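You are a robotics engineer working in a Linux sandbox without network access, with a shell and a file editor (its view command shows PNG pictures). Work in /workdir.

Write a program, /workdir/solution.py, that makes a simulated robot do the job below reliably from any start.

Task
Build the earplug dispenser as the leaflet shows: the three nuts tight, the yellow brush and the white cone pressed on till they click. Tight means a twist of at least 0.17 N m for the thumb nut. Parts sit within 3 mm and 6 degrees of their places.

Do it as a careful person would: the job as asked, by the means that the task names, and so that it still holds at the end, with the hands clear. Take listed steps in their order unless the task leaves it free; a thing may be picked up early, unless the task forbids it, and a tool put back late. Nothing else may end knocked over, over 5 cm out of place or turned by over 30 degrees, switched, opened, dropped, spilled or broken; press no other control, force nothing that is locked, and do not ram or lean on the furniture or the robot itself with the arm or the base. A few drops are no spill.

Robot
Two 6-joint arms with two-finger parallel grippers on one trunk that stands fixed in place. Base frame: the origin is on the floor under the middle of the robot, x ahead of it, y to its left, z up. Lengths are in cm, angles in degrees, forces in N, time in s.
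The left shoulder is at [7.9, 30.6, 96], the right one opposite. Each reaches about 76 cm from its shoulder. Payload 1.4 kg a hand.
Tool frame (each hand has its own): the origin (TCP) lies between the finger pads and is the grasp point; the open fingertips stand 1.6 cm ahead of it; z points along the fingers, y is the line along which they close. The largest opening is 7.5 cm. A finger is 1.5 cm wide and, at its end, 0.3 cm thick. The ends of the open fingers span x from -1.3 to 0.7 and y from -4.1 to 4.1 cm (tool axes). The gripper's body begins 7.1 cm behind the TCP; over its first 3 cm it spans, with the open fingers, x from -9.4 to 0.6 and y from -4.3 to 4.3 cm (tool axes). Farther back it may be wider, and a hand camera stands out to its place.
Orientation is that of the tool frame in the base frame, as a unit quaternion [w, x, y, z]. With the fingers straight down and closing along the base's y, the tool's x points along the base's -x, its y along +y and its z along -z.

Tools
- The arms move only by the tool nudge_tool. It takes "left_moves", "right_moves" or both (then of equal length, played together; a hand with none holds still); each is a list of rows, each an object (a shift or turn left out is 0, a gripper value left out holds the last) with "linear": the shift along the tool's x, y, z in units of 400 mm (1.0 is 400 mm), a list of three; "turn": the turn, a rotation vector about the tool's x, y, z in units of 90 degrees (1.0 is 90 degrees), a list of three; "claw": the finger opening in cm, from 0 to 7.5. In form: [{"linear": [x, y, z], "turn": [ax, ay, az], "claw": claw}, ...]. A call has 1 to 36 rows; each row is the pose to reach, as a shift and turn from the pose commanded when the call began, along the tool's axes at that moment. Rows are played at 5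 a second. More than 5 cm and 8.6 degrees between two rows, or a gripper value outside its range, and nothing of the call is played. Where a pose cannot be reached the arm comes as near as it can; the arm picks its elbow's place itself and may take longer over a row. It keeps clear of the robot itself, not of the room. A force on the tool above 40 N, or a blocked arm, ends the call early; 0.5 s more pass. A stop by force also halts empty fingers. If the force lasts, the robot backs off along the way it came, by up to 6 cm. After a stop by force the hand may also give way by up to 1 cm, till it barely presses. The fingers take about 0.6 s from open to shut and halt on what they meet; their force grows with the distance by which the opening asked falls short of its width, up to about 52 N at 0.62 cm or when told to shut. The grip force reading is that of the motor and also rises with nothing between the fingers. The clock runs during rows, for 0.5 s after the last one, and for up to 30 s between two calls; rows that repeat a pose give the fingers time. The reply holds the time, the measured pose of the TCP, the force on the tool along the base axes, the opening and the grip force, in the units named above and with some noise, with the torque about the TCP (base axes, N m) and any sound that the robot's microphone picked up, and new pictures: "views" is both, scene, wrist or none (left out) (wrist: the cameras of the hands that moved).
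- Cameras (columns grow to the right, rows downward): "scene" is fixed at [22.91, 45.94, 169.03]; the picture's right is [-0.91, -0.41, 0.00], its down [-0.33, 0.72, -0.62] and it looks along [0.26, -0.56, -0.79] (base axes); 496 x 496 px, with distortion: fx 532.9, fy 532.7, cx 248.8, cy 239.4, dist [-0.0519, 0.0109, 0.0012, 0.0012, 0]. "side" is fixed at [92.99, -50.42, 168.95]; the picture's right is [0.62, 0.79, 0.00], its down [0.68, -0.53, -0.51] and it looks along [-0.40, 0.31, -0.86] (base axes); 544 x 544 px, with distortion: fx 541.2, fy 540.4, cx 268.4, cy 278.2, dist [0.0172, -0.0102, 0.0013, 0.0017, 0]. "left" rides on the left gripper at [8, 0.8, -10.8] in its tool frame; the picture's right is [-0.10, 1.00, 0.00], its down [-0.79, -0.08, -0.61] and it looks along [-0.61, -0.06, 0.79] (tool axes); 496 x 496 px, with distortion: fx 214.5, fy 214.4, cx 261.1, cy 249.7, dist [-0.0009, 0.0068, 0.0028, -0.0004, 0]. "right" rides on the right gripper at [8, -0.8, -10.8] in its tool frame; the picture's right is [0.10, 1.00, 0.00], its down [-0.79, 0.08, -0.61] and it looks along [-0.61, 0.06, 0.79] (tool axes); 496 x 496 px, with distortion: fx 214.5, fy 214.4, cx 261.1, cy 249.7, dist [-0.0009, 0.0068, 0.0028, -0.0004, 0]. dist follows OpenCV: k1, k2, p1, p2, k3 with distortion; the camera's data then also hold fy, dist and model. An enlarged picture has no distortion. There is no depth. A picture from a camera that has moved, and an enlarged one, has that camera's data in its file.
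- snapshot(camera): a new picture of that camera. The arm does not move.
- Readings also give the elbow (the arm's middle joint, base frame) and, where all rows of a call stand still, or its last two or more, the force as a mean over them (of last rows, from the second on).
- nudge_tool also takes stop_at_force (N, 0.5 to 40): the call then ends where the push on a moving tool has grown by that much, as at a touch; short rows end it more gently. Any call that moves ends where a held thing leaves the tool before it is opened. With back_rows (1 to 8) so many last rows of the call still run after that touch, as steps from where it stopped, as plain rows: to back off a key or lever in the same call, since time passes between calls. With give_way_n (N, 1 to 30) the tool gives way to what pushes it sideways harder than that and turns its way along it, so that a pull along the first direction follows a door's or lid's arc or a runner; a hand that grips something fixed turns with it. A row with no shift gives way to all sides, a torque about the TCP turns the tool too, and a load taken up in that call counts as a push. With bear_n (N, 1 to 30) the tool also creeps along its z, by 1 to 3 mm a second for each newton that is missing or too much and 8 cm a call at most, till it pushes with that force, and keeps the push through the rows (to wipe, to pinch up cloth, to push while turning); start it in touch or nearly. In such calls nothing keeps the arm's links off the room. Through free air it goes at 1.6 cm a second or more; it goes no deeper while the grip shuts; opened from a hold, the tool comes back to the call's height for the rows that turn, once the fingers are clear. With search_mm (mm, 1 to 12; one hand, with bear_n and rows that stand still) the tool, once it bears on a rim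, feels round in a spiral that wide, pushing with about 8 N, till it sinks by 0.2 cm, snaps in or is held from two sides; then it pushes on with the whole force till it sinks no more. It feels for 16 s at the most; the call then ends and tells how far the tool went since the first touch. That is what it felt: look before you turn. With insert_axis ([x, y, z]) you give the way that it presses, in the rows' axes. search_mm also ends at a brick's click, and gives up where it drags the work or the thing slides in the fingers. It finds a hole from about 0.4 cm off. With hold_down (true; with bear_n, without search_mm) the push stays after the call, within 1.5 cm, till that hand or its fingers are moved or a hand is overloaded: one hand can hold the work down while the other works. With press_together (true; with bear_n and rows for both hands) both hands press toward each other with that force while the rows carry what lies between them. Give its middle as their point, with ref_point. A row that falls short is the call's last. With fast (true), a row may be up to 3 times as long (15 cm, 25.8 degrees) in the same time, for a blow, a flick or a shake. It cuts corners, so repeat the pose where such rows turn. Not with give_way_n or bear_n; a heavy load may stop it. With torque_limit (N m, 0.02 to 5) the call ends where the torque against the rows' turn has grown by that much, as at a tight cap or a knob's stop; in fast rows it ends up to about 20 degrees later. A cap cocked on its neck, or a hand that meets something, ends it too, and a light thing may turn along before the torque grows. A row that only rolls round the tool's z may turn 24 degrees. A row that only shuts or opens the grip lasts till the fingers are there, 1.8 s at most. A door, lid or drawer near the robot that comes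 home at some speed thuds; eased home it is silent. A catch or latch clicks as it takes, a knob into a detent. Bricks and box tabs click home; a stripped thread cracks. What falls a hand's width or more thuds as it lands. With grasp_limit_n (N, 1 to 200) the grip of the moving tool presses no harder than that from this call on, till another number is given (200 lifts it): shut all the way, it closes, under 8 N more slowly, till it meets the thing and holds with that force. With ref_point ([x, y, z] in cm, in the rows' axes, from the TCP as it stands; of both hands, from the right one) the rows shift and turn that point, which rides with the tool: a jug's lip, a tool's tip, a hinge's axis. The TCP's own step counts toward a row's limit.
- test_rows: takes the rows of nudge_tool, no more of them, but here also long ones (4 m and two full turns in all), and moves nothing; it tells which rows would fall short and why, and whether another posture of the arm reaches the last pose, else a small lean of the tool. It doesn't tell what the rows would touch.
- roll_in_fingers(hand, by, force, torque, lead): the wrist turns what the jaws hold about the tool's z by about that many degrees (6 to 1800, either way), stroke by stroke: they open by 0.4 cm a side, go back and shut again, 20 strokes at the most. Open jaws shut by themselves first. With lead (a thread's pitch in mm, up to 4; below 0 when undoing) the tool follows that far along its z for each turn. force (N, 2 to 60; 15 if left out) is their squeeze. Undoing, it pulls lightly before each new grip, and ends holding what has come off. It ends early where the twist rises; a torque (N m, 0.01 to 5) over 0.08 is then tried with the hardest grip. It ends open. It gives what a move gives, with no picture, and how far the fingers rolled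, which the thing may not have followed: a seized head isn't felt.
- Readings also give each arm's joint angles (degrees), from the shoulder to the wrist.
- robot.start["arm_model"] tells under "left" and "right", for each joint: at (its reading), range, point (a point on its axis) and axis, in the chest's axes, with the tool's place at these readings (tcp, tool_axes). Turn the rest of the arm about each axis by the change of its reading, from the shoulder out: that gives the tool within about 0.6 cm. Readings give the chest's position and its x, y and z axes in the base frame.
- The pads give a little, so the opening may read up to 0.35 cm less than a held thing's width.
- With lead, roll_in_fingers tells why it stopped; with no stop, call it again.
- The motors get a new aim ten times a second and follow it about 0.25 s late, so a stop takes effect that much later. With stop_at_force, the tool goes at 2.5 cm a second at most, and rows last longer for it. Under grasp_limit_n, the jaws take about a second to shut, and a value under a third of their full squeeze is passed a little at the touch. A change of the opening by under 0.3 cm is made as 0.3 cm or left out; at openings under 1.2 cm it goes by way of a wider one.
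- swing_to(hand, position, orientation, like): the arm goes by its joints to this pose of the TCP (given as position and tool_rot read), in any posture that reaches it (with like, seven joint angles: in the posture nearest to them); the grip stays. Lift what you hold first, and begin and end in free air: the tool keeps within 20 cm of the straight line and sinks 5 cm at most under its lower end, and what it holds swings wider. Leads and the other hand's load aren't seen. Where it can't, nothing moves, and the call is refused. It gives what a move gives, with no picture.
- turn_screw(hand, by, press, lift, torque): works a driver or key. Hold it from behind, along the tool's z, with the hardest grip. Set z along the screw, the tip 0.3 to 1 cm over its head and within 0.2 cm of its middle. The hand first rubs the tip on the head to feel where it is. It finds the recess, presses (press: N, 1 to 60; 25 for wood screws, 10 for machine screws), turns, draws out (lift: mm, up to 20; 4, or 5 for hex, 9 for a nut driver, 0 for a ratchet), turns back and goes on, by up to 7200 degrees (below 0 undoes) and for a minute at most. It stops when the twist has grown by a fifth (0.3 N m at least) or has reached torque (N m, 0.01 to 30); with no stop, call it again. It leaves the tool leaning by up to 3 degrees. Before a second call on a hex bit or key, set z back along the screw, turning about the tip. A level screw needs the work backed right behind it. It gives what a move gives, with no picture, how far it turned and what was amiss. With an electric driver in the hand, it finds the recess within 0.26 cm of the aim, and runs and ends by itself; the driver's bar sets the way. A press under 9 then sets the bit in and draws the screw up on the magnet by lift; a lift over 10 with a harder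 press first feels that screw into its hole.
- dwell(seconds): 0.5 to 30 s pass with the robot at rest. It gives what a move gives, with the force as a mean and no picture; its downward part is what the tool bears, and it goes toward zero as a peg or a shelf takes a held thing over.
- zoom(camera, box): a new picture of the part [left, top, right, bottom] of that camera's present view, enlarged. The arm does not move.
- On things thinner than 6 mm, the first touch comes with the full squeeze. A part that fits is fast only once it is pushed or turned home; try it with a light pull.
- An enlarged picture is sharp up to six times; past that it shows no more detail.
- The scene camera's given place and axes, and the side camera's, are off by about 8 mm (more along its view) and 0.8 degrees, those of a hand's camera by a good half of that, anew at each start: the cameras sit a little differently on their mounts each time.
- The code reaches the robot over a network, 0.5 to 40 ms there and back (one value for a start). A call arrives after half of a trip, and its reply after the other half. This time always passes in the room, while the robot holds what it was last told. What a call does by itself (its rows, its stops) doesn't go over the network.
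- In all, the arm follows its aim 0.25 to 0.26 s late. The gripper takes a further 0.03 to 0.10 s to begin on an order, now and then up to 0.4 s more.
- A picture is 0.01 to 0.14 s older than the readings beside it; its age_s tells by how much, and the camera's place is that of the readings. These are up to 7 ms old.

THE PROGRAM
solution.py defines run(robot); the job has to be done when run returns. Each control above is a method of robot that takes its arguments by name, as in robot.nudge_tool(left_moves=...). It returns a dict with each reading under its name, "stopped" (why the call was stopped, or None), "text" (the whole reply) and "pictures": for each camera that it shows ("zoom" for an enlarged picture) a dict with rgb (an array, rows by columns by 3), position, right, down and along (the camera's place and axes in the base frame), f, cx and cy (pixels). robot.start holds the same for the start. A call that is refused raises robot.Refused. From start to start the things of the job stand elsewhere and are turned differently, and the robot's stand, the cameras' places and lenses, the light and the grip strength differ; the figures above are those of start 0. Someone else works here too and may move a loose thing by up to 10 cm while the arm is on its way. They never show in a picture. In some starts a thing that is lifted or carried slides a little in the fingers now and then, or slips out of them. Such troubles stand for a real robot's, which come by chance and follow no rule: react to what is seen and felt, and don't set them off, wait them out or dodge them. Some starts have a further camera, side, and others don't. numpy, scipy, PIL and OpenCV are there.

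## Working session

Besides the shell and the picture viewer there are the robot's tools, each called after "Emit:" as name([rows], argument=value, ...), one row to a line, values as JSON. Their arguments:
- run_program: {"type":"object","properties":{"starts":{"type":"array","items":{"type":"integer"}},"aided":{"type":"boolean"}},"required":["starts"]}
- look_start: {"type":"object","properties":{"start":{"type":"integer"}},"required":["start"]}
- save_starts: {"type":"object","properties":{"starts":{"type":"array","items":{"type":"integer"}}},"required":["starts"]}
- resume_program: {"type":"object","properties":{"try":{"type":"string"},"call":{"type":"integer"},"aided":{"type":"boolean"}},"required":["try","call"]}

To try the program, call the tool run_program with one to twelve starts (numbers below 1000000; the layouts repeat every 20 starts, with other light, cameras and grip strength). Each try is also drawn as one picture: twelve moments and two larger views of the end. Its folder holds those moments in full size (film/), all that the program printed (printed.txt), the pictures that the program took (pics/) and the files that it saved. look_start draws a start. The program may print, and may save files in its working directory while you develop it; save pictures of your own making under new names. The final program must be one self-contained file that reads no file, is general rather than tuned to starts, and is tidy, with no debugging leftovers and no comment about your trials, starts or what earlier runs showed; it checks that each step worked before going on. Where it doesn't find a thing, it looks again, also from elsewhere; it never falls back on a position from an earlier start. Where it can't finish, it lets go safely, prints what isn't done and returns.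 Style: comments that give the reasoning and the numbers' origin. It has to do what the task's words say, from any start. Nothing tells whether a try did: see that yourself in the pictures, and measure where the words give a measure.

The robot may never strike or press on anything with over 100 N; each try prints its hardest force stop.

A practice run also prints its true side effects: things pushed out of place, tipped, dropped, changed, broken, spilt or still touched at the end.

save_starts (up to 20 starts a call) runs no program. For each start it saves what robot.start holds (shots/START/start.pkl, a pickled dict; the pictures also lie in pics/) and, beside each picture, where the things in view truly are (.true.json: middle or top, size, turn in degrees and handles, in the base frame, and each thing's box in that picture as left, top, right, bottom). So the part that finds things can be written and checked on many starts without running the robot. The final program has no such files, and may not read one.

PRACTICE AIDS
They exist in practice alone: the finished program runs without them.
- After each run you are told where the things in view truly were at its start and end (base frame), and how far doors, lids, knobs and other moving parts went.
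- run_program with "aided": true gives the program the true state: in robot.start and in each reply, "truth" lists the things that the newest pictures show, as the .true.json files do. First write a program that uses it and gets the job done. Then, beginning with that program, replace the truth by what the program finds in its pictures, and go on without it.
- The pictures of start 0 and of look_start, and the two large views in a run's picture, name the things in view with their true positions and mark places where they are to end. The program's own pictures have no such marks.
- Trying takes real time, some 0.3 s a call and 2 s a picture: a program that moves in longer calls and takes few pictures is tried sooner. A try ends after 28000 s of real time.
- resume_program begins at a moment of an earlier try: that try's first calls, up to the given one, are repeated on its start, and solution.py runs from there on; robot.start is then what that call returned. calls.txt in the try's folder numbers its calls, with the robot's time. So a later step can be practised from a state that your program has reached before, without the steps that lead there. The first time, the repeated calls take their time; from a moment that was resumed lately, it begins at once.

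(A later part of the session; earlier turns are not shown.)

```bash
cd /workdir; cat src/c_vision.py src/d_arm.py
```

```text
# ---------------------------------------------------------------- pictures and edge fitting

def camera_pose(picture):
    u, _, v = np.linalg.svd(np.c_[picture["right"], picture["down"], picture["along"]])
    return pose(picture["position"], u @ v)


class Camera:
    """Where a camera stood, and what of the robot was in its way. All pictures from there share it."""

    def __init__(self, T, blockers=()):
        self.T, self.blockers = T, list(blockers)


class View:
    """An enlarged picture, which has no distortion."""

    def __init__(self, picture, camera):
        self.camera = camera
        self.f, self.centre = picture["f"], np.array([picture["cx"], picture["cy"]]) - 0.5
        self.rgb = np.ascontiguousarray(picture["rgb"])
        self.size = np.array(self.rgb.shape[1::-1])
        # The root evens out the contrast of edges between dark and between bright things.
        self.tone = cv2.GaussianBlur(16 * np.sqrt(self.rgb.astype(np.float32) + 12), (0, 0), 0.8)
        self.responses = {}

    def project(self, points):
        local = apply(inv(self.camera.T), points)
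        depth = np.maximum(local[..., 2], 1e-3)
        return self.centre + self.f * local[..., :2] / depth[..., None], depth

    def inside(self, pixels, border=3):
        return ((pixels >= border) & (pixels < self.size - 1 - border)).all(-1)

    def ray(self, pixel):
        return self.camera.T[:3, :3] @ unit(np.r_[(pixel - self.centre) / self.f, 1])

    def response(self, shrink):
        """For eight directions, from 0 to 1: how clearly an edge runs across it at each pixel."""
        if shrink not in self.responses:
            small = cv2.resize(self.tone, None, fx=1 / shrink, fy=1 / shrink, interpolation=cv2.INTER_AREA)
            gx, gy = cv2.Sobel(small, -1, 1, 0) / 8, cv2.Sobel(small, -1, 0, 1) / 8
            slope = np.array([norm(gx * np.float32(c) + gy * np.float32(s), axis=2)
                              for c, s, _ in map(heading, np.arange(8) * 22.5)])
            along = np.roll(slope, 4, 0)
            self.responses[shrink] = np.clip(slope - 1.5 * along - 0.4, 0, None) / (slope + 3)
        return self.responses[shrink]

    def smoothed(self, shrink):
        if -shrink not in self.responses:
            self.responses[-shrink] = np.array([cv2.GaussianBlur(m, (0, 0), 0.6) for m in self.response(shrink)])
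        return self.responses[-shrink]


def stitched(tiles):
    """One view made of overlapping tiles from one camera."""
    f = tiles[0].f
    centre = np.max([tile.centre * f / tile.f for tile in tiles], 0) - 3
    size = tuple(np.max([centre + (tile.size - tile.centre) * f / tile.f for tile in tiles], 0).astype(int) - 3)
    total = 0
    for tile in tiles:
        ramp = np.minimum(np.arange(tile.size[0]), np.arange(tile.size[0])[::-1]).clip(0.1, 60)
        weighted = (np.dstack([tile.rgb, np.ones(tile.size)]) * np.outer(ramp, ramp)[..., None]).astype(np.float32)
        total = total + cv2.warpAffine(weighted, np.c_[np.eye(2) * f / tile.f, centre - tile.centre * f / tile.f], size)
    rgb = np.round(total[..., :3] / (total[..., 3:] + 1e-9)).astype(np.uint8)
    return View({"rgb": rgb, "f": f, "cx": centre[0] + 0.5, "cy": centre[1] + 0.5}, tiles[0].camera)


def sample(image, pixels):
    pixels = pixels.astype(np.float32)
    return cv2.remap(image, pixels[..., 0], pixels[..., 1], cv2.INTER_LINEAR, borderMode=cv2.BORDER_REPLICATE)


def seen_edges(eye, body, others=()):
    """Points and tangents, in the body's own frame, of those edges that show from the eye."""
    local_eye = apply(inv(body.T), eye)
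    rows = body.shape.edges(local_eye)
    lifted = rows[:, 0] + 0.02 * unit(rows[:, 2] + rows[:, 3])
    if not body.shape.clear:
        keep = ~body.shape.hides(lifted, local_eye)
        rows, lifted = rows[keep], lifted[keep]
    lifted = apply(body.T, lifted)
    lifted += 0.12 * unit(eye - lifted)
    for other in others:
        if other is not body and not other.shape.clear and len(rows):
            keep = ~other.hides(lifted, eye)
            rows, lifted = rows[keep], lifted[keep]
    return rows[:, :2]


def drawn(view, T, edges):
    """The edges of a body at T in a view: points, pixels, normals in the picture, depths."""
    points = apply(T, edges[:, 0])
    pixels, depth = view.project(points)
    run = unit(view.project(points + 0.01 * edges[:, 1] @ T[:3, :3].T)[0] - pixels)
    keep = view.inside(pixels) & (depth > 1)
    return points[keep], pixels[keep], np.c_[-run[keep, 1], run[keep, 0]], depth[keep]


def edge_offsets(view, pixels, normals, reach):
    """How far along each normal the likeliest edge lies, and how clear it is (0: there is none)."""
    steps = np.arange(-int(reach) - 2, int(reach) + 3)
    line = pixels[:, None] + steps[:, None] * normals[:, None]
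    side = 1.5 * np.c_[normals[:, 1], -normals[:, 0]][:, None]
    left, middle, right = [sample(view.tone, line + k * side) for k in (-1, 0, 1)]
    profile = (left + middle + right) / 3
    slope = norm(profile[:, 2:] - profile[:, :-2], axis=2) / 2
    along = norm(right - left, axis=2)[:, 2:-2] / 3
    a, b, c = slope[:, :-2], slope[:, 1:-1], slope[:, 2:]
    clear = np.where((b >= a) & (b > c) & (b > 1.2) & (b > 1.5 * along), b / (b + 4), 0)
    offset = steps[2:-2] + 0.5 * (a - c) / np.minimum(a - 2 * b + c, -1e-6)
    best = (clear * np.exp(-(steps[2:-2] / reach) ** 2)).argmax(1)
    rows = np.arange(len(best))
    return np.where(clear[rows, best] > 0, offset[rows, best], 0), clear[rows, best]


def direction_bins(normals):
    return np.round(np.arctan2(normals[:, 1], normals[:, 0]) * 8 / np.pi).astype(int) % 8


def pixel_rates(view, points, pixels, normals, depth):
    """How many pixels an edge moves along its normal for each cm that its point moves."""
    inward = -(normals * (pixels - view.centre)).sum(1)
    return (np.c_[normals * view.f, inward] / depth[:, None]) @ view.camera.T[:3, :3].T


def doubt(shift, turn):
    """The covariance of a pose that may be off by so many cm and degrees."""
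    return np.diag(np.r_[np.broadcast_to(shift, 3), np.broadcast_to(turn, 3)] ** 2.0)


class Free:
    """Bodies or cameras that a fit may move as one, with the covariance of their pose."""

    def __init__(self, members, spread, about=None):
        self.members = members
        self.start = self.T = members[0].T if about is None else about
        self.prior, self.spread, self.stiffness = spread, spread, inv(spread)

    def move(self, step):
        new = moved(self.T, step[:3], step[3:])
        for member in self.members:
            member.T = new @ inv(self.T) @ member.T
        self.T = new

    def rates(self, view, body, points, pixels_per_cm):
        """How far edges of a body move in a view for each cm and degree that this free moves."""
        sign = (body in self.members) - (view.camera in self.members)
        return sign * np.c_[pixels_per_cm, np.radians(np.cross(points - self.T[:3, 3], pixels_per_cm))]


def outlines(pairs, others):
    """For each camera and body among pairs of a view and a body: the edges that show."""
    return {(camera, body): seen_edges(camera.T[:3, 3], body, others + camera.blockers)
            for camera, body in {(view.camera, body) for view, body in pairs}}


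def search(pairs, free, others, seed, shrinks=(8, 4, 4, 2, 2), count=1200):
    """Move the free to the best of many poses drawn from its covariance, ever closer round the good ones."""
    rng, edges, tracks = np.random.default_rng(seed), outlines(pairs, others), []
    for view, body in pairs:
        rows = edges[view.camera, body]
        points, pixels, normals, depth = drawn(view, body.T, rows[::len(rows) // 150 + 1])
        flow = [free.rates(view, body, points, pixel_rates(view, points, pixels, 0 * pixels + way, depth))
                for way in np.eye(2)]
        tracks.append((view, pixels, np.stack(flow, 1), direction_bins(normals)))
    best, scale = np.zeros((1, 6)), 1.3
    for shrink in shrinks:
        steps = best[np.arange(count) % len(best)]
        steps[len(best):] += scale * rng.normal(size=(count - len(best), 6)) @ np.linalg.cholesky(free.prior).T
        scores = np.zeros(count)
        for view, pixels, flow, bins in tracks:
            maps = np.pad(view.response(shrink), ((0, 0), (1, 1), (1, 1)))
            u, v = ((pixels[..., None] + flow @ steps.T + 0.5) / shrink + 1).astype(int).transpose(1, 0, 2)
            scores += maps[bins[:, None], v.clip(0, maps.shape[1] - 1), u.clip(0, maps.shape[2] - 1)].sum(0)
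        best, scale = steps[np.argsort(-scores)[:15]], scale * 0.5
    free.move(best[0])


def fit(pairs, free, others, reaches=(8, 5, 3, 2, 2)):
    """Move the free till the bodies' edges lie on the views' edges (robust Gauss-Newton).

    Gives the share of the edge points that found an edge, and their number."""
    found = count = 0
    for turn, reach in enumerate(reaches):
        if turn in (0, len(reaches) - 2):
            edges = outlines(pairs, others)
        rows = [np.zeros((0, 9))]
        for view, body in pairs:
            points, pixels, normals, depth = drawn(view, body.T, edges[view.camera, body])
            if len(points):
                # An edge is known to about 0.4 px, a shape to about 0.1 mm.
                rows.append(np.c_[free.rates(view, body, points, pixel_rates(view, points, pixels, normals, depth)),
                                  np.transpose(edge_offsets(view, pixels, normals, reach)),
                                  np.hypot(0.4, 0.01 * view.f / depth)])
        J, (offset, clear, noise) = np.concatenate(rows)[:, :6], np.concatenate(rows)[:, 6:].T
        pull, step = free.stiffness @ difference(free.start, free.T), np.zeros(6)
        for width in (1.0, 0.5, 0.35, 0.35):
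            # Neighbouring points err alike, so only one in four counts.
            w = clear / noise ** 2 / 4 / (1 + ((offset - J @ step) / max(width * reach, 1.0)) ** 2) ** 2
            free.spread = inv(J.T @ (J * w[:, None]) + free.stiffness)
            step = free.spread @ (J.T @ (w * offset) + pull)
        free.move(step)
        found, count = ((clear > 0) & (np.abs(offset - J @ step) < 2.5 * noise)).sum(), len(offset)
    return found / max(count, 1), count


def locate(pairs, free, others, enough, tries=4):
    """Search and fit, anew till that share of the edge points has found an edge. Gives the best share."""
    results = []
    for seed in range(tries):
        free.move(difference(free.start, free.T))
        search(pairs, free, others, seed)
        results.append((fit(pairs, free, others)[0], free.T, free.spread))
        if results[-1][0] >= enough:
            break
    share, T, free.spread = max(results, key=lambda result: result[0])
    free.move(difference(T, free.T))
    return share


# ---------------------------------------------------------------- the arms
# Lengths are those of robot.start["arm_model"]. Poses are reckoned from the shoulder: the
# first joint's axis at the height of the second.

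SHOULDERS = {"left": np.array([6.0, 30.0, 96.0]), "right": np.array([6.0, -30.0, 96.0])}
LINKS = [((0, 0, 0), 2), ((2, 0, 0), 1), ((0, 0, 26.4), 1), ((24.5, 0, 6), 1), ((7.4, 0, 0), 2), ((0, 0, 0), 0)]
FLANGE = pose((16.63, 0, -4.4), [[0, 0, 1], [0, 1, 0], [-1, 0, 0]])
UPPER_ARM, FOREARM = 26.4, np.hypot(24.5, 6)
STRETCH = 51.0  # shoulder to wrist with the elbow still bent by 18 degrees
LOW, HIGH = np.array([-140, -80, -70, -84, -85, -115]), np.array([140, 110, 80, 84, 85, 115])
STIFFNESS = np.radians([80, 80, 80, 10, 10, 10])  # N m for each degree that a joint trails its aim
LANDING = np.array([0.1, 0.25, 0.45, 0.3, 0.13, 0.12])  # degrees by which a joint that moves misses its goal


def chain(q):
    """The tool's pose, and a point on each joint's axis and that axis."""
    T, points, axes = np.eye(4), [], []
    for (offset, axis), a in zip(LINKS, q):
        T = T @ pose(offset, rot(np.eye(3)[axis] * a))
        points.append(T[:3, 3])
        axes.append(T[:3, axis])
    return T @ FLANGE, np.array(points), np.array(axes)


def forward(q):
    return chain(q)[0]


def inverse(T):
    """Joint angles for one tool pose or many, and by how many cm each lies out of reach."""
    R = T[..., :3, :3]
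    x, y, z = np.moveaxis(T[..., :3, 3] - 16.63 * R[..., 2] - 4.4 * R[..., 0], -1, 0)
    q1 = np.arctan2(y, x)
    c, s = np.cos(q1)[..., None], np.sin(q1)[..., None]
    ahead, across = c * R[..., 0, :] + s * R[..., 1, :], c * R[..., 1, :] - s * R[..., 0, :]
    pitch = np.arctan2(-R[..., 2, 2], ahead[..., 2])
    q5, q6 = np.arcsin(across[..., 2].clip(-1, 1)), np.arctan2(across[..., 0], across[..., 1])
    u, v = np.hypot(x, y) - 2 - 7.4 * np.cos(pitch), z + 7.4 * np.sin(pitch)
    span = np.hypot(u, v).clip(5, STRETCH)
    upper = np.arctan2(v, u) + np.arccos((UPPER_ARM ** 2 + span ** 2 - FOREARM ** 2) / (2 * UPPER_ARM * span))
    fore = np.arctan2(v, u) - np.arccos((FOREARM ** 2 + span ** 2 - UPPER_ARM ** 2) / (2 * FOREARM * span))
    q2 = np.pi / 2 - upper
    q3 = np.arctan2(6, 24.5) - fore - q2
    return np.degrees(np.stack([q1, q2, q3, pitch - q2 - q3, q5, q6], -1)), np.hypot(u, v) - STRETCH


def weight_torques(q):
    """N m at each joint from the arm's own weight, with rough masses (kg) for its links."""
    _, p, axes = chain(q)
    masses = [(1, 1.5, (p[1] + p[2]) / 2), (2, 1.0, (p[2] + p[3]) / 2), (3, 0.85, p[4]), (5, 0.7, p[4] + 8 * axes[5])]
    return sum((np.arange(6) <= link) * (np.cross(at - p, -0.0981 * mass * UP) * axes).sum(1)
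               for link, mass, at in masses)


def friction(q):
    """Degrees by which each joint trails its aim as it slides. Measured; it grows with the load."""
    return (0.6, 0.65, 1.07, 1.0, 1.03, 0.82) + np.abs(weight_torques(q)) * (0, 0.125, 0, 0.3, 0, 0)


def droop(q):
    """Degrees by which each joint hangs under its aim besides."""
    return weight_torques(q) * (0, 0.028, 0.025, 0.18, 0, 0)


def attitude(azimuth, tilt, roll=0.0):
    """The tool's axes with the fingers tilted from straight down toward an azimuth."""
    return rot(UP * azimuth) @ rot((0, 180 - tilt, 0)) @ rot(UP * roll)


def camera_seat(side):
    """A hand camera's nominal pose in the tool frame."""
    y = 0.8 if side == "left" else -0.8
    along = unit((-0.6093, -0.075 * y, 0.7907))
    right = unit(np.cross(along, UP))
    return pose((8, y, -10.8), np.c_[right, np.cross(along, right), along])


# One finger, as fitted to the hand cameras' pictures: its cross-sections from the tip to the root.
FINGER = [[(0.5, 0, 1.6), (-0.61, 0, 1.6), (0.44, 0.305, 1.6), (0.487, 0, 0.175), (-1.92, 0, 0.175)],
          [(0.477, 0.068, -0.865), (-2.875, 0.068, -0.865), (0.436, 0.687, -0.865)],
          [(0.436, 0.347, -5.29), (-6.935, 0.347, -5.29), (0.436, 2.5, -5.29)]]
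PALM = Shape(box((-9.4, 0.8), (-7, 7), (-10, -5.3), 5), box((-9, 0), (-4.5, 4.5), (-24, -10), 5))
PAD = np.array([-0.1, 0, 0.9])  # the middle of the pads' flat ends


def fingers(opening):
    return Shape(*[Hull((np.array(a + b) + (0, opening / 2, 0)) * (1, side, 1), step=0.15)
                   for side in (-1, 1) for a, b in zip(FINGER, FINGER[1:])])


# What the readings don't tell about an arm, learnt from its camera by a Kalman filter: the
# shoulder's pose, each joint's zero, the camera's seat, each joint's sag for a N m, half its
# play, and a remainder that only holds near the present posture.
STAND, ZERO, SEAT, SAG, PLAY, LOCAL = [slice(k, k + 6) for k in range(0, 36, 6)]
LOCAL_SPREAD = np.array([0.08, 0.06, 0.08, 0.12, 0.12, 0.12])
FIRST_GUESS = np.r_[np.zeros(18), 0, 0.07, 0.07, 0, 0, 0, 0.25, 0, 0, 0, 0.1, 0.1, np.zeros(6)]
FIRST_SPREAD = np.r_[2.5, 2.5, 1, 0.5, 0.5, 2, 1, 1, 1, 2.5, 2.5, 2.5, [0.4] * 3, [0.3] * 3,
                     0, 0.05, 0.05, 0.3, 0.3, 0, 0.12, 0, 0, 0.05, 0.1, 0.1, LOCAL_SPREAD]


class Arm:
    """One arm. Its motors are at q, by the readings; its links are at self.angles."""

    def __init__(self, robot, side, floor):
        self.robot, self.side = robot, side
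        self.guess = floor @ pose(SHOULDERS[side])
        self.state, self.spread = FIRST_GUESS.copy(), np.diag(FIRST_SPREAD ** 2)
        self.q = self.aim = self.motor_angles(robot.start)
        self.flank = np.zeros(6)  # -1 to 1: on which side of its play each joint lies
        self.camera_seat = camera_seat(side)
        self.lens = robot.start["pictures"][side]
        self.held = self.grip = None  # the part in the fingers, and its pose in the tool frame
        self.read(robot.start)
        self.synchronise()

    def motor_angles(self, reply):
        """The joint readings are rounded to 0.1 degree; the tool's and the elbow's places refine them."""
        q = np.array(reply[self.side + "_joint angles"])[[0, 1, 3, 4, 5, 6]] - (0, 0, 90, 0, 90, 0)
        q *= (1, 1, 1, 1, -1, 1) if self.side == "right" else (-1, 1, 1, 1, 1, -1)
        T, points, axes = chain(q)
        rows, misses = [np.eye(6) / 0.035], [np.zeros(6)]
        for name, point, joints, noise in (("_position", T[:3, 3], 6, 0.012), ("_elbow", points[2], 2, 0.02)):
            rows.append(np.radians(np.cross(axes, point - points)).T * (np.arange(6) < joints) / noise)
            misses.append((reply[self.side + name] - SHOULDERS[self.side] - point) / noise)
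        return q + np.linalg.lstsq(np.vstack(rows), np.concatenate(misses), rcond=None)[0]

    def read(self, reply, way=()):
        q = self.motor_angles(reply)
        for step in np.diff([self.q, *way, q], axis=0):
            self.flank = np.clip(self.flank + step / np.maximum(self.state[PLAY], 0.08), -1, 1)
        keep = np.ones(36)
        keep[LOCAL] = np.exp(-norm(q - self.q) / 40 - 0.15 * np.minimum(np.abs(q - self.q), 1))
        self.state, self.spread = self.state * keep, self.spread * np.outer(keep, keep)
        self.spread[LOCAL, LOCAL] += np.diag(LOCAL_SPREAD ** 2 * (1 - keep[LOCAL] ** 2))
        self.q, self.reply, self.opening = q, reply, reply[self.side + "_gripper_width"]
        if self.held:
            self.held.T = self.hand @ self.grip

    def synchronise(self):
        """Make the commanded pose a known one again: swing_to sets it exactly."""
        T = forward(self.q)
        x, y, z, w = Rotation.from_matrix(T[:3, :3]).as_quat()
        self.aim = self.q
        self.read(self.robot.swing_to(hand=self.side, position=(T[:3, 3] + SHOULDERS[self.side]).tolist(),
                                      orientation=[w, x, y, z], like=self.reply[self.side + "_joint angles"]))

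    def error(self, q):
        """Link angles less motor angles, in the middle of the play."""
        return self.state[ZERO] + self.state[LOCAL] + self.state[SAG] * weight_torques(q)

    @property
    def shoulder(self):
        return moved(self.guess, *self.state[STAND].reshape(2, 3))

    @property
    def seat(self):
        return moved(self.camera_seat, *self.state[SEAT].reshape(2, 3))

    @property
    def angles(self):
        return self.q + self.error(self.q) - self.state[PLAY] * self.flank

    @property
    def hand(self):
        return self.shoulder @ forward(self.angles)

    def solve(self, hand):
        return inverse(inv(self.shoulder) @ hand)

    def rates(self, angles, point=None):
        """The hand's shift (at a point; the TCP if none) and turn for a degree of each joint."""
        T, points, axes = chain(angles)
        shoulder = self.shoulder
        point = apply(shoulder, T[:3, 3]) if point is None else point
        axes = axes @ shoulder[:3, :3].T
        return np.r_[np.radians(np.cross(axes, point - apply(shoulder, points))).T, axes.T]

    def camera_rates(self):
        """How the camera's pose depends on the filter's state."""
        hand = self.hand
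        eye = apply(hand, self.seat[:3, 3])
        joints, stand = self.rates(self.angles, eye), np.eye(6)
        stand[:3, 3:] = np.radians(np.cross(np.eye(3), eye - self.shoulder[:3, 3])).T
        return np.hstack([stand, joints, np.kron(np.eye(2), hand[:3, :3]), joints * weight_torques(self.q),
                          -joints * self.flank, joints])

    def learn(self, rates, free):
        """Take over what a fit found about a pose whose prior came from this filter."""
        gain = self.spread @ rates.T @ free.stiffness
        self.state = self.state + gain @ difference(free.T, free.start)
        self.spread = self.spread - gain @ (inv(free.stiffness) - free.spread) @ gain.T

    def camera(self):
        hand = self.hand
        return Camera(hand @ self.seat, [Body("fingers", fingers(self.opening), hand), Body("palm", PALM, hand)])

    def picture(self, camera, left, top, size):
        box = [float(left), float(top), float(left + size), float(top + size)]
        return View(self.robot.zoom(camera=self.side, box=box)["pictures"]["zoom"], camera)

    def close_up(self, camera, points):
        """The most enlarged picture that shows all these points."""
        local, full = apply(inv(camera.T), points), len(self.lens["rgb"])
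        pixels = (self.lens["cx"], self.lens["cy"]) + self.lens["f"] * local[:, :2] / local[:, 2:].clip(1)
        low, high = pixels.min(0).clip(0, full), pixels.max(0).clip(0, full)
        size = np.clip((high - low).max() + 24, full / 6, full)
        return self.picture(camera, *((low + high - size) / 2).clip(0, full - size), size)

    def send(self, aims, claws=None, way=(), **options):
        """Play joint aims as rows, one each, with more between them where a row would be too long."""
        rows, last = [], self.aim
        for aim, claw in zip(aims, np.broadcast_to(claws, len(aims))):
            step = difference(forward(aim), forward(last))
            count = int(max(norm(step[:3]) / 4.8, norm(step[3:]) / 8.3)) + 1
            rows += [(last + (aim - last) * (k + 1) / count, claw) for k in range(count)]
            last = aim
        for some in np.array_split(np.arange(len(rows)), (len(rows) + 35) // 36):
            back, moves = inv(forward(self.aim)), []
            for k in some:
                self.aim, claw = rows[k]
                T = back @ forward(self.aim)
                moves.append({"linear": (T[:3, 3] / 40).tolist(), "turn": (rotvec(T[:3, :3]) / 90).tolist()})
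                if claw is not None:
                    moves[-1]["claw"] = float(claw)
            reply = self.robot.nudge_tool(**{self.side + "_moves": moves}, **options)
            if reply["stopped"] or "out of reach" in reply["text"]:
                self.read(reply)
                self.synchronise()
                return reply
        self.read(reply, way)
        return reply

    def effort(self, angles, force, torque=(0, 0, 0)):
        """By how many degrees the aims must lead for the pads to exert this force (N) and torque (N m)."""
        rates = self.rates(angles, apply(self.shoulder @ forward(angles), PAD))
        return (np.degrees(force @ rates[:3]) / 100 + torque @ rates[3:]) / STIFFNESS

    def rest(self, q):
        """The aim at which motors at q bear just the weight of the arm and of what it holds."""
        return q - droop(q) + self.effort(q, UP * (self.held.kind.weight if self.held else 0))

    def lead(self, path):
        """For links that are to pass these angles: the motors' angles, and aims that lead them by their friction."""
        way, aims, last, flank = [], [], self.angles, self.flank
        motor = self.q
        for angles in path:
            sense = np.sign(angles - last) * (np.abs(angles - last) > 0.01)
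            flank = np.where(sense, sense, flank)
            motor = np.where(sense, angles - self.error(angles - self.state[ZERO]) + self.state[PLAY] * flank, motor)
            way.append(motor)
            aims.append(self.rest(motor) + friction(motor) * sense)
            last = np.where(sense, angles, last)
        return way, aims

    def follow(self, path, claw=None):
        """Take the links through these angles, one set a row, and leave the motors at rest."""
        way, aims = self.lead(path)
        return self.send(aims + [aims[-1]] * 2 + [self.rest(way[-1])], claw, way[:-4])

    def line(self, hand, speed=1.5, claw=None):
        """Move the hand straight to this pose."""
        step = difference(hand, self.hand)
        shares = np.linspace(0, 1, int(norm(step[:3])) + 2)
        path = self.solve(np.array([moved(self.hand, s * step[:3], s * step[3:]) for s in shares]))[0]
        return self.follow(paced(path.clip(LOW, HIGH), speed), claw)

    def settle(self, goal, point, weights, tries=10):
        """Trim the hand toward a goal till the weighted miss, at a point of the tool frame, is under 1.

        A joint that is left alone stays put, so each trim moves only those that help more than they scatter."""
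        for left in range(tries, -1, -1):
            at = apply(self.hand, point)
            miss = weights @ np.r_[apply(goal, point) - at, difference(goal, self.hand)[3:]]
            if norm(miss) < 1 + 0.08 * (tries - left) or not left:
                note("settle", tries - left, norm(miss))
                return norm(miss)
            rates, trims = weights @ self.rates(self.angles, at), []
            for joints in list(product((0, 1), repeat=6))[1:]:
                J = rates * joints
                step = np.linalg.solve(J.T @ J + 0.02 * np.eye(6), J.T @ miss)
                trims.append((norm(miss - J @ step) ** 2 + 0.4 * norm(J * LANDING) ** 2, step))
            self.follow([self.angles + min(trims, key=lambda trim: trim[0])[1]])

    def claw(self, opening, rows=3, **options):
        return self.send([self.aim] * rows, opening, **options)


def paced(path, speed=3.5, gentle=0.3):
    """Sets of joint angles along a path, a row apart: up to speed cm a row, gently at both ends."""
    path = np.array(path)
    steps = [difference(forward(b), forward(a)) for a, b in zip(path, path[1:])]
    marks = np.cumsum([0] + [max(norm(s[:3]), norm(s[3:]) / 2, 1e-6) for s in steps])
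    half, step = [0.0], gentle
    while half[-1] < marks[-1] / 2:
        half.append(half[-1] + step)
        step = min(step * 1.8, speed)
    half = np.array(half) * marks[-1] / 2 / half[-1]
    stops = np.r_[half[1:], marks[-1] - half[-2::-1]]
    return np.stack([np.interp(stops, marks, column) for column in path.T], 1)
```

```bash
cd /workdir; cat src/e_find.py src/f_room.py src/g_plan.py
```

```text
# ---------------------------------------------------------------- finding the board

def find_board(views, bodies, height):
    """The world frame, as the robot's base frame has it, from the colours of the board and its big parts."""
    xs, ys = np.arange(*BOARD_X, 0.5) + 0.25, np.arange(*BOARD_Y, 0.5) + 0.25
    cells = np.stack(np.meshgrid(xs, ys, 0.3), -1)[:, :, 0]
    plan = np.zeros(cells.shape, np.float32) + COLOURS["board"]
    for body in bodies:
        if body.name in COLOURS:
            plan[body.distance(cells.reshape(-1, 3)).reshape(cells.shape[:2]) < 0.15] = COLOURS[body.name]

    def features(rgb):
        r, g, b = np.log(cv2.GaussianBlur(rgb.astype(np.float32), (0, 0), 2) + 10).transpose(2, 0, 1)
        return np.dstack([g / 2, r - g, g - b])

    plane = np.stack(np.meshgrid(np.arange(5, 100, 0.5), np.arange(-85, 85, 0.5), height), -1)[:, :, 0]
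    found = []
    for yaw in range(-15, 16, 3):
        turned = pose(R=rot(UP * yaw))
        scores = sum(maximum_filter(cv2.matchTemplate(features(sample(v.rgb, v.project(apply(turned, plane))[0])),
                                                      features(plan), cv2.TM_CCOEFF_NORMED), 3).clip(0) ** 2 for v in views)
        row, column = np.unravel_index(scores.argmax(), scores.shape)
        found.append((scores.max(), turned @ pose(plane[row, column] - (xs[0], ys[0], 0))))
    return max(found, key=lambda pair: pair[0])


# ---------------------------------------------------------------- finding loose parts
# Very many poses are scored at once against all views: by edges where the part would have
# them, and by its colour. The best are shaken, scored again and at last fitted.

_heights = np.linspace(-1, 1, 160)
SIGHTS = np.array([heading(137.508 * k) * np.sqrt(1 - z * z) + UP * z for k, z in enumerate(_heights)], np.float32)
SEARCHED_X, SEARCHED_Y = (-24.5, 17), (-54, 54)


@lru_cache(None)
def templates(kind):
    """About the part's middle: points and tangents of its edges as seen along each of SIGHTS; points inside it.

    Half of the points run the way most edges do and half across, so that a pair of lines can't pass for a part."""
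    rng, count, edges = np.random.default_rng(0), 24 if kind.size < 3 else 48, []
    for sight in SIGHTS:
        rows = seen_edges(kind.middle + 40 * sight, Part(kind, np.eye(4)))
        runs = unit(np.cross(rows[:, 1], sight))
        along = np.abs(runs @ np.linalg.eigh(runs.T @ runs)[1][:, -1]) > 0.75
        edges.append(np.concatenate([half[np.linspace(0, len(half) - 1, count).astype(int)]
                                     for half in (rows[along], rows[~along])]))
    edges = np.array(edges)
    inner = rng.uniform(kind.shape.points.min(0), kind.shape.points.max(0), (2000, 3))
    inner = inner[kind.shape.distance(inner) < -0.07][:12]
    return [a.astype(np.float32) for a in (edges[:, :, 0] - kind.middle, edges[:, :, 1], inner - kind.middle)]


def tints(view):
    """Brightness, redness and yellowness of each pixel, as logarithms against the board's wood."""
    r, g, b = np.log(cv2.resize(view.rgb, None, fx=0.5, fy=0.5, interpolation=cv2.INTER_AREA) + np.float32(6)).transpose(2, 0, 1)
    tint = np.dstack([g, r - g, g - b])
    wood = np.array([(x, y, 0) for x in (-18.5, -16, -13.5, -11.5, 9.5) for y in range(-36, 37, 2)], float)
    pixels = view.project(wood)[0]
    u, v = (pixels[view.inside(pixels)] / 2).astype(int).T
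    return tint - np.median(tint[v, u], 0) if len(u) > 10 else None


def lookup(image, pixels, *layer):
    return image[(*layer, pixels[..., 1].astype(int).clip(0, image.shape[-2] - 1),
                  pixels[..., 0].astype(int).clip(0, image.shape[-1] - 1))]


class Hunt:
    """The search for one kind of part in some views."""

    def __init__(self, kind, views, known):
        self.kind, self.views, self.known = kind, views, known
        self.colour, self.open = {}, {}
        for view in views:
            tint = tints(view)
            beyond = np.maximum(kind.colour[:, 0] - tint, tint - kind.colour[:, 1]).clip(0) / (0.25, 0.08, 0.15)
            self.colour[view] = np.exp(-(beyond ** 2).sum(2))
            self.open[view] = np.zeros(view.size[::-1] // 8, np.uint8)
            self.open[view][2:-2, 2:-2] = 1
            for body in view.camera.blockers:
                for solid in body.shape.solids:
                    pixels, depth = view.project(apply(body.T, solid.table[:, 0]))
                    if (depth > 1).any():
                        cv2.fillConvexPoly(self.open[view], cv2.convexHull((pixels[depth > 1] / 8).astype(np.int32)), 0)

    def resting(self, places, rotations):
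        """The places, raised or lowered till the part touches the ground."""
        corners = (self.kind.corners - self.kind.middle) @ rotations.transpose(0, 2, 1)
        return np.c_[places[:, :2], (ground(corners + places[:, None]) - corners[..., 2]).max(1)]

    def score(self, places, rotations, slack):
        """From 0 to 1: how well edges, which may be off by slack cm, and colour bear each pose out."""
        points, tangents, inner = templates(self.kind)
        sums = np.zeros((4, len(places)))
        for view in self.views:
            pixels, depth = view.project(places)
            seen = np.flatnonzero(lookup(self.open[view], pixels / 8))
            back = inv(view.camera.T)
            f, centre = np.float32(view.f), (view.centre + 0.5).astype(np.float32)
            shrink = int(np.clip(round(slack * view.f / 35), 2, 12))
            maps = view.smoothed(shrink)
            for some in np.array_split(seen, len(seen) // 2000 + 1):
                p = apply(back, places[some]).astype(np.float32)[:, None]
                R = (back[:3, :3] @ rotations[some]).astype(np.float32)
                sight = ((p @ R)[:, 0] @ SIGHTS.T).argmin(1)
                R = np.ascontiguousarray(R.transpose(0, 2, 1))
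                X, t, Y = points[sight] @ R + p, tangents[sight] @ R, inner @ R + p
                X = X[..., :2] / X[..., 2:]
                run = t[..., :2] - X * t[..., 2:]
                bins = (np.arctan2(run[..., 0], -run[..., 1]) * np.float32(8 / np.pi) + np.float32(8.5)).astype(int) & 7
                weight = 35 / norm(p[:, 0], axis=1)
                found = lookup(maps, (centre + f * X) / shrink, bins)
                sums[:2, some] += weight * found.reshape(-1, 2, points.shape[1] // 2).mean(2).T
                sums[2, some] += weight * lookup(self.colour[view], (centre + f * Y[..., :2] / Y[..., 2:]) / 2).mean(1)
                sums[3, some] += weight
        along, across, colour = sums[:3] / (sums[3] + 0.25)
        return 2 * along * across / (along + across + 1e-9) * np.minimum(0.3 + 1.2 * colour, 1)

    def guesses(self, step):
        """Poses in which the part could lie, wherever the views show edges and its colour."""
        kind = self.kind
        cells = np.stack(np.meshgrid(np.arange(*SEARCHED_X, step), np.arange(*SEARCHED_Y, step), 0), -1).reshape(-1, 3)
        spins = np.arange(0, kind.spins if kind.keyed else 1, 8)
        leans = [t for t in (12, 30, 70) if t < 20 or kind.size < 2]
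        for tilt in (*kind.rests, *leans):
            count = max(1, int(2 * np.pi * kind.size * np.sin(np.radians(tilt)) / (1.6 * step)))
            rotations = np.array([rot(tilt * heading(360 * k / count)) @ rot(UP * spin) for k in range(count) for spin in spins])
            spots = cells
            if tilt in leans:  # it can only lean on the board's edge
                spots = cells[within(cells, BOARD_X, BOARD_Y, kind.size) & ~within(cells, BOARD_X, BOARD_Y)]
            low = ((kind.corners - kind.middle) @ rotations[0].T)[:, 2].min()
            spots = spots + UP * (ground(spots) - low)[:, None]
            sums = np.zeros((3, len(spots)))
            for view in self.views:
                pixels = view.project(spots)[0]
                busy = cv2.blur(view.response(4).max(0), (int(kind.size * view.f / 60) | 1,) * 2)
                colour = cv2.blur(self.colour[view], (int(kind.radius * view.f / 60) | 1,) * 2)
                sums += lookup(self.open[view], pixels / 8) * np.array(
                    [lookup(busy, pixels / 4) > 0.03, lookup(colour, pixels / 2), np.ones(len(spots))])
            spots = spots[(sums[0] > 0.6 * sums[2]) & (sums[1] > 0.3 * sums[2])]
            for body in self.known:
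                spots = spots[body.distance(spots) > (0.25 if body.name != "pegs" else -1)]
            rotations = np.tile(rotations, (len(spots), 1, 1))
            yield self.resting(np.repeat(spots, count * len(spins), 0), rotations), rotations

    def best(self, count):
        """So many of the likeliest poses, with their scores."""
        kind, rng, seeds = self.kind, np.random.default_rng(0), []
        step = 0.2 + 0.07 * kind.size
        for places, rotations in self.guesses(step):
            scores = self.score(places, rotations, 0.7 * step)
            for _ in range(min(count + 3, len(scores))):
                k = scores.argmax()
                seeds.append((places[k], rotations[k]))
                scores[norm(places - places[k], axis=1) < 0.8 * kind.radius] = 0
        if not seeds:
            return []
        places, rotations = map(np.array, zip(*seeds))
        for shake in (0.8, 0.6, 0.45, 0.3, 0.2, 0.15):
            noise = rng.normal(size=(len(seeds), 150, 6)) * shake * step * (np.arange(150) > 0)[:, None]
            noise = noise.reshape(-1, 6)
            rotations = Rotation.from_rotvec(noise[:, 3:] / kind.size).as_matrix() @ np.repeat(rotations, 150, 0)
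            places = np.repeat(places, 150, 0) + 0.7 * noise[:, :3]
            floor = self.resting(places, rotations)[:, 2]
            places[:, 2] = places[:, 2].clip(floor - 0.3, floor + 1)
            scores = self.score(places, rotations, max(0.7 * shake * step, 0.08)).reshape(-1, 150)
            keep = scores.argmax(1) + 150 * np.arange(len(seeds))
            places, rotations = places[keep], rotations[keep]
        return [(s, Part(kind, pose(p - R @ kind.middle, R))) for s, p, R in zip(scores.max(1), places, rotations)]


def overlap(a, b):
    return b.distance(apply(a.T, templates(a.kind)[2] + a.kind.middle)).min() < 0 or norm(a.middle - b.middle) < 1.3


def find_parts(kinds, views, known):
    """The likeliest parts of these kinds (a kind is listed once for each that is wanted)."""
    offers = [offer for kind in dict.fromkeys(kinds) for offer in Hunt(kind, views, known).best(kinds.count(kind))]
    found = []
    for score, part in sorted(offers, key=lambda offer: -offer[0]):
        if not any(overlap(part, other) or overlap(other, part) for _, other in found):
            found.append((score, part))
    return found


# ---------------------------------------------------------------- room for the hand
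# Everything stands on the table and is reached from above, so a map of heights tells all:
# a hand that is above it is free, and so is its way straight up.

CELL = 0.125
CORNER = np.array([-32.0, -64.0])
MARGINS = (0.13, 0.38, 1.0)  # kept sideways: the fingers keep one, the rest of the hand the next
CRUISE = 9.0  # long moves pass over the tallest loose part, wherever someone may have put it


@lru_cache(None)
def bare_heights():
    cells = np.stack(np.meshgrid(np.arange(512), np.arange(1024), indexing="ij"), -1) * CELL + CORNER
    x, y = cells[..., 0], cells[..., 1]
    heights = np.where(x < -25.5, -12, ground(cells))
    # Behind the board leans the leaflet; beside it lie other people's things.
    behind = np.where(np.abs(y) < 26, 16.0, 21.0)
    return np.maximum(heights, np.where(x > behind, (3 * (x - behind)).clip(0, 30), -12)).astype(np.float32)


@lru_cache(None)
def skin(shape):
    """Points all over a shape, nowhere farther apart than the smaller margin."""
    points = [shape.points]
    for solid in shape.solids:
        low, high = solid.table[:, 0].min(0), solid.table[:, 0].max(0)
        grid = np.stack(np.meshgrid(*[np.linspace(a, b, int((b - a) / 0.16) + 2) for a, b in zip(low, high)]), -1)
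        grid = grid.reshape(-1, 3)
        points.append(grid[np.abs(solid.distance(grid) + 0.1) < 0.12])
    return np.concatenate(points)


@lru_cache(None)
def finger_points(closed, opened):
    """Points along the edges of the room that the fingers sweep between two openings."""
    # At each z: the x of the slanted edge, and how far the inner and the outer face stand back.
    table = np.array([(-6.6, -9.3, 0.35, 2.5), (-5.3, -9.3, 0.35, 2.5), (-4, -6, 0.27, 2.0), (-0.87, -2.9, 0.07, 0.7),
                      (0.18, -1.95, 0, 0.53), (1.6, -0.65, 0, 0.32)])
    levels = np.r_[np.arange(1.6, -1, -0.4), np.arange(-1.4, -6.7, -0.65)]
    back, inner, outer = [np.interp(levels, table[:, 0], column) for column in table.T[1:]]
    inner, outer = inner + closed / 2, outer + opened / 2
    return np.concatenate([np.c_[0.52 + a * (back - 0.52), side * (inner + b * (outer - inner)), levels] for side in (-1, 1)
                           for a, b in ((0, 0), (0, 0.5), (0, 1), (0.5, 1), (1, 1), (1, 0.5), (1, 0))])


# The rail, the motors' barrel, the block on it, the camera's bar and the camera.
BODY_POINTS = np.array(
    [*product(np.linspace(-9.4, 0.6, 7), np.linspace(-4.3, 4.3, 6), [-7.1]),
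     *product((-9.4, 0.6), np.linspace(-4.3, 4.3, 6), [-9.0]),
     *[3.1 * heading(a) + (-4.4, 0, z) for a in range(0, 360, 45) for z in np.arange(-10.5, -21, -2)],
     *product([-9.2], (-1.2, 1.2), (-10.5, -12)),
     *product(np.arange(0, 8, 1.5), [0], [-11.7]),
     *[(x, y, z) for y in (-1.8, -0.6, 0.6, 1.8) for x, z in ((7.2, -11.3), (8.85, -10.1), (10.35, -12.2))]])


class Relief:
    """The heights of all that stands on the table, spread sideways by each of the margins."""

    def __init__(self, bodies):
        heights = bare_heights().copy()
        for body in bodies:
            if body.shape is not BOARD:
                points = apply(body.T, skin(body.shape))
                np.maximum.at(heights, self.cells(points), points[:, 2])
        self.maps = [cv2.dilate(heights, cv2.getStructuringElement(cv2.MORPH_ELLIPSE, (int(2 * margin / CELL) + 1,) * 2))
                     for margin in MARGINS]

    @staticmethod
    def cells(points):
        return tuple(((points[..., k] - np.float32(CORNER[k])) / CELL + 0.5).astype(np.int32).clip(0, size - 1)
                     for k, size in enumerate((512, 1024)))

    def depth(self, frames, points, margin=2):
        """By how much each of the frames must rise for these points of it to be free."""
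        depths = []
        for some in np.array_split(frames.astype(np.float32), len(frames) // 1000 + 1):
            placed = (some[:, :3, :3] @ points.T.astype(np.float32) + some[:, :3, 3:]).transpose(0, 2, 1)
            depths.append((self.maps[margin][self.cells(placed)] - placed[..., 2]).max(1))
        return np.concatenate(depths)

    def fits(self, hands, width, gap, margin):
        """Which of the hands have room to open by a gap: 1.5 mm under the fingers, 4 mm under the rest."""
        return ((self.depth(hands, finger_points(width, width + gap), margin) < -0.15)
                & (self.depth(hands, BODY_POINTS, margin + 1) < -0.4))

    def route(self, arm, goal, opening):
        """Joint angles from where the arm is to a goal: straight up, over all that is in the way, and down."""
        ends = difference(forward(goal), forward(arm.angles))
        count = int(norm(ends[:3]) + norm(goal - arm.angles) / 5) + 3
        hands = arm.shoulder @ np.array([forward(q) for q in np.linspace(arm.angles, goal, count)])
        points = [finger_points(*sorted((round(arm.opening, 1), round(opening, 1)))), BODY_POINTS]
        if arm.held:
            points.append(apply(arm.grip, arm.held.shape.points))
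        points = np.concatenate(points)
        rise = self.depth(hands, points) + 1.5
        if norm(ends[:2]) > 6 or norm(ends[3:]) > 20:
            rise = np.maximum(rise, CRUISE - (hands[:, 2, :3] @ points.T).min(1) - hands[:, 2, 3])
        apart = np.abs(np.subtract.outer(np.arange(count), np.arange(count)))
        rise = (rise - 0.6 * (apart - 1).clip(0)).max(1).clip(0)
        way = ([moved(hands[0], UP * h) for h in np.arange(0, rise[0], 1.5)]
               + [moved(hand, UP * h) for hand, h in zip(hands, rise)]
               + [moved(hands[-1], UP * h) for h in np.arange(0, rise[-1], 1.5)[::-1]])
        return arm.solve(np.array(way))[0].clip(LOW, HIGH)


# ---------------------------------------------------------------- planning grasps
# The jaws always close across a part's axis. A grasp has to suit both the place where the part
# lies and the place where it goes; where none does, the part is set down on the board between
# two grasps, which also hands it from one arm to the other. Costs are plain numbers: about 1
# for something that is a little awkward.

REGRASP = 4.0
CONTACTS = [(PAD, 0.0), (np.array([0.15, 0, 1.25]), 0.6), (np.array([-0.3, 0, 1.25]), 0.6)]
ROOMS = [(1.6, 1, 0.0), (0.8, 1, 0.5), (0.4, 0, 2.5)]  # how much wider than a part the jaws open, margin, cost
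SPUN = np.array([pose(R=rot(UP * spin)) for spin in range(0, 360, 5)])


@lru_cache(None)
def grasps(kind):
    """Poses of the tool in a part's frame, and the cost of each."""
    points, found = np.r_[finger_points(kind.width + 0.6, kind.width + 0.7), BODY_POINTS], []
    tilts = np.arange(-30, 83, 4) if kind.keyed else np.arange(-180, 180, 4)
    across = pose(R=rot(UP * 90))  # the only way to take the card
    spins = SPUN[:kind.spins // 5] if kind.keyed and kind is not CARD else [across]
    # A wall is taken where it crosses the fingers, which is farther back the flatter they lie.
    contacts = CONTACTS + [(np.array([0.15, 0, z]), 0.6) for z in (0.5, 0.0) if kind is TUBE]
    for tilt, (contact, cost), height, offset in product(tilts, contacts, kind.heights, {kind.offset, -kind.offset}):
        R = attitude(0, tilt)
        grasp = pose((0, offset, height) - R @ contact, R)
        if kind.shape.distance(apply(across @ grasp, points)).min() > 0.08:
            found += [(spin @ grasp, cost + 0.3 * kind.heights.index(height)) for spin in spins]
    return tuple(map(np.array, zip(*found)))


def aliases(kind, T):
    """The poses in which a part stands as it does at T."""
    same = SPUN[::kind.spins // 5] if kind.keyed else SPUN
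    if kind.flips:
        same = np.r_[same, same @ pose(UP * kind.height, rot((180, 0, 0)))]
    return T @ same


def raised(T, height):
    return pose(UP * height) @ T


def strain(arm, hands):
    """The cost of reaching each hand: a stretched arm lands less exactly, and joints need some play left."""
    q, beyond = arm.solve(hands)
    left = np.minimum(q - LOW, HIGH - q).min(-1)
    cost = (((beyond + 7) / 5).clip(0) ** 2 + ((15 - left) / 12).clip(0) ** 2
            + (q[..., 4] / 75) ** 2 + (q[..., 5] / 150) ** 2)
    return np.where((beyond < -0.2) & (left > 2), cost, np.inf)


def hold_costs(arm, kind, options, relief, lift):
    """For each grasp and each of these poses: the cost of holding a part there and of lifting it."""
    hands = options @ grasps(kind)[0][:, None]
    cost = np.full(hands.shape[:2], np.inf)
    some = hands[..., 2, 2] < 0.1
    cost[some] = strain(arm, hands[some])
    some = np.isfinite(cost)
    cost[some] += np.where(relief.depth(hands[some], BODY_POINTS[-12:], 1) < 0, 0, np.inf)  # the camera rules out most
    some = np.isfinite(cost)
    hands = hands[some]
    cramped = np.full(len(hands), np.inf)
    for gap, margin, price in ROOMS:
        rest = np.isinf(cramped)
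        cramped[rest] = np.where(relief.fits(hands[rest], kind.width, gap, margin), price, np.inf)
    cost[some] = (np.maximum(cost[some], strain(arm, raised(hands, lift))) + cramped
                  + 0.6 * (2 + relief.depth(hands, BODY_POINTS)).clip(0, 2))
    return cost


def holds(arm, kind, options, relief, lift=4.0, extra=0.0):
    """For each grasp: the least cost of holding a part at one of these poses, and that pose."""
    cost = hold_costs(arm, kind, options, relief, lift) + extra
    return cost.min(1), options[cost.argmin(1)]


def resting_places(kind, relief, count):
    """Poses on free parts of the board in which a part can be set down."""
    clear = kind.size + 0.6
    cells = np.array([(x, y, 0.0) for x in range(-18, 10) for y in range(-36, 37)])
    cells = cells[within(cells, BOARD_X, BOARD_Y, -clear)]
    disc = np.array([r * heading(a) for r in np.linspace(0, clear, 6) for a in range(0, 360, 15)])
    cells = cells[relief.depth(poses(cells, np.eye(3)), disc) < 0.05]
    return spaced(cells, count) if len(cells) else []


def picks(arm, part, relief):
    """As holds, where a part lies. A small one may be taken with sloping jaws, which right it as they close."""
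    kind, options = part.kind, aliases(part.kind, part.T)
    cost, starts = holds(arm, kind, options, relief)
    if cost.min() > 2 and kind.size < 2.6 and not kind.keyed:
        for slope in (-7, 7, -14, 14, -21, 21):
            lean = pose(UP * kind.heights[0], rot((0, slope, 0))) @ pose(-UP * kind.heights[0])
            other, leaning = holds(arm, kind, options @ lean, relief, extra=(slope / 9) ** 2)
            better = other < cost
            cost[better], starts[better] = other[better], leaning[better]
    return cost, starts


class Leg:
    """One carry: an arm takes a part with the grasp that is best for the pick and for what lies ahead."""

    def __init__(self, arm, part, pick, ahead):
        self.arm, self.part, self.ahead = arm, part, ahead
        k = (pick[0] + ahead[0]).argmin()
        self.cost, self.grasp = pick[0][k] + ahead[0][k], grasps(part.kind)[0][k]
        self.start, self.goal, self.last = pick[1][k], ahead[1][k].copy(), ahead[2][k]


def plan(bench, parts, place):
    """The first leg of the cheapest way to bring one of these like parts to its place."""
    kind, relief = parts[0].kind, bench.relief()
    tools, base = grasps(kind)
    goals = np.concatenate([aliases(kind, raised(place, h)) for h in np.unique(np.linspace(0, kind.fall, 4))])
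    # For each arm and grasp: the cost of all that is still to do, where the leg ends and whether it is the last.
    ahead = {}
    for arm in bench.arms:
        cost, ends = holds(arm, kind, goals, relief, kind.entry + 1.5, 0.4 * ((goals @ (*kind.middle, 1))[:, 2]
                                                                             - apply(place, kind.middle)[2]))
        ahead[arm] = (2 * cost + base, ends, np.ones(len(base), bool))
    ways = [(arm, part, picks(arm, part, room)) for part in parts for room in [bench.relief(part)] for arm in bench.arms]
    stops = []
    for regrasps in range(4):
        best = min((Leg(arm, part, pick, ahead[arm]) for arm, part, pick in ways), key=lambda leg: leg.cost)
        least = min(rest.min() for rest, _, _ in ahead.values()) + min(pick[0].min() for _, _, pick in ways)
        if best.cost <= least + REGRASP * (2 * regrasps + 1) or regrasps == 3:
            return best
        if regrasps < 2:  # upright places first; lying ones only where those don't help
            room = bench.relief(best.part if len(parts) == 1 else None)
            for tilt in kind.rests[1:] if regrasps else [0]:
                yaws = range(0, 180 if kind.flips else 360, 30) if tilt else range(0, kind.spins if kind.keyed else 1, 45)
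                for spot, yaw in product(resting_places(kind, room, 12 if tilt or kind.keyed else 20), yaws):
                    R = rot(UP * yaw) @ rot((0, tilt, 0))
                    T = pose(spot - UP * (kind.corners @ R[2]).min(), R)
                    stops.append({arm: holds(arm, kind, aliases(kind, T), room) for arm in bench.arms})
        values = [REGRASP + min((stop[arm][0] + ahead[arm][0]).min() for arm in bench.arms) for stop in stops]
        for (stop, value), arm in product(zip(stops, values), bench.arms):
            rest, ends, last = ahead[arm]
            total = stop[arm][0] + base + value
            better = total < rest
            rest[better], ends[better], last[better] = total[better], stop[arm][1][better], False


def widest_sweep(arm, T, relief):
    """The hands of the longest easy stroke that turns a nut at T clockwise."""
    tools, base = grasps(NUT)
    options = (T @ SPUN)[::-1]
    costs, hands = hold_costs(arm, NUT, options, relief, 1.5), options @ tools[:, None]
    some = np.isfinite(costs)
    costs[some] += np.where((relief.depth(hands[some], BODY_POINTS) > -0.8) | (strain(arm, hands[some]) > 2), np.inf, 0)
    # The fingertips cover the nut's head and no more, which keeps them off the collar beside it.
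    costs[np.abs(tools[:, 2] @ (0.5, 0, 1.6, 1) - 0.75) > 0.12] = np.inf
    costs = np.tile(costs, 2)
    best = (-np.inf, None)
    for tool, price, row in zip(tools, base, costs):
        for run in np.split(np.arange(len(row)), np.flatnonzero(np.diff(row < 4)) + 1):
            worth = (1 - row[run] / 6).sum() * (1 - price / 3)
            if worth > best[0]:
                best = (worth, options[run[1:-1] % len(options)] @ tool)
    return best[1]
```

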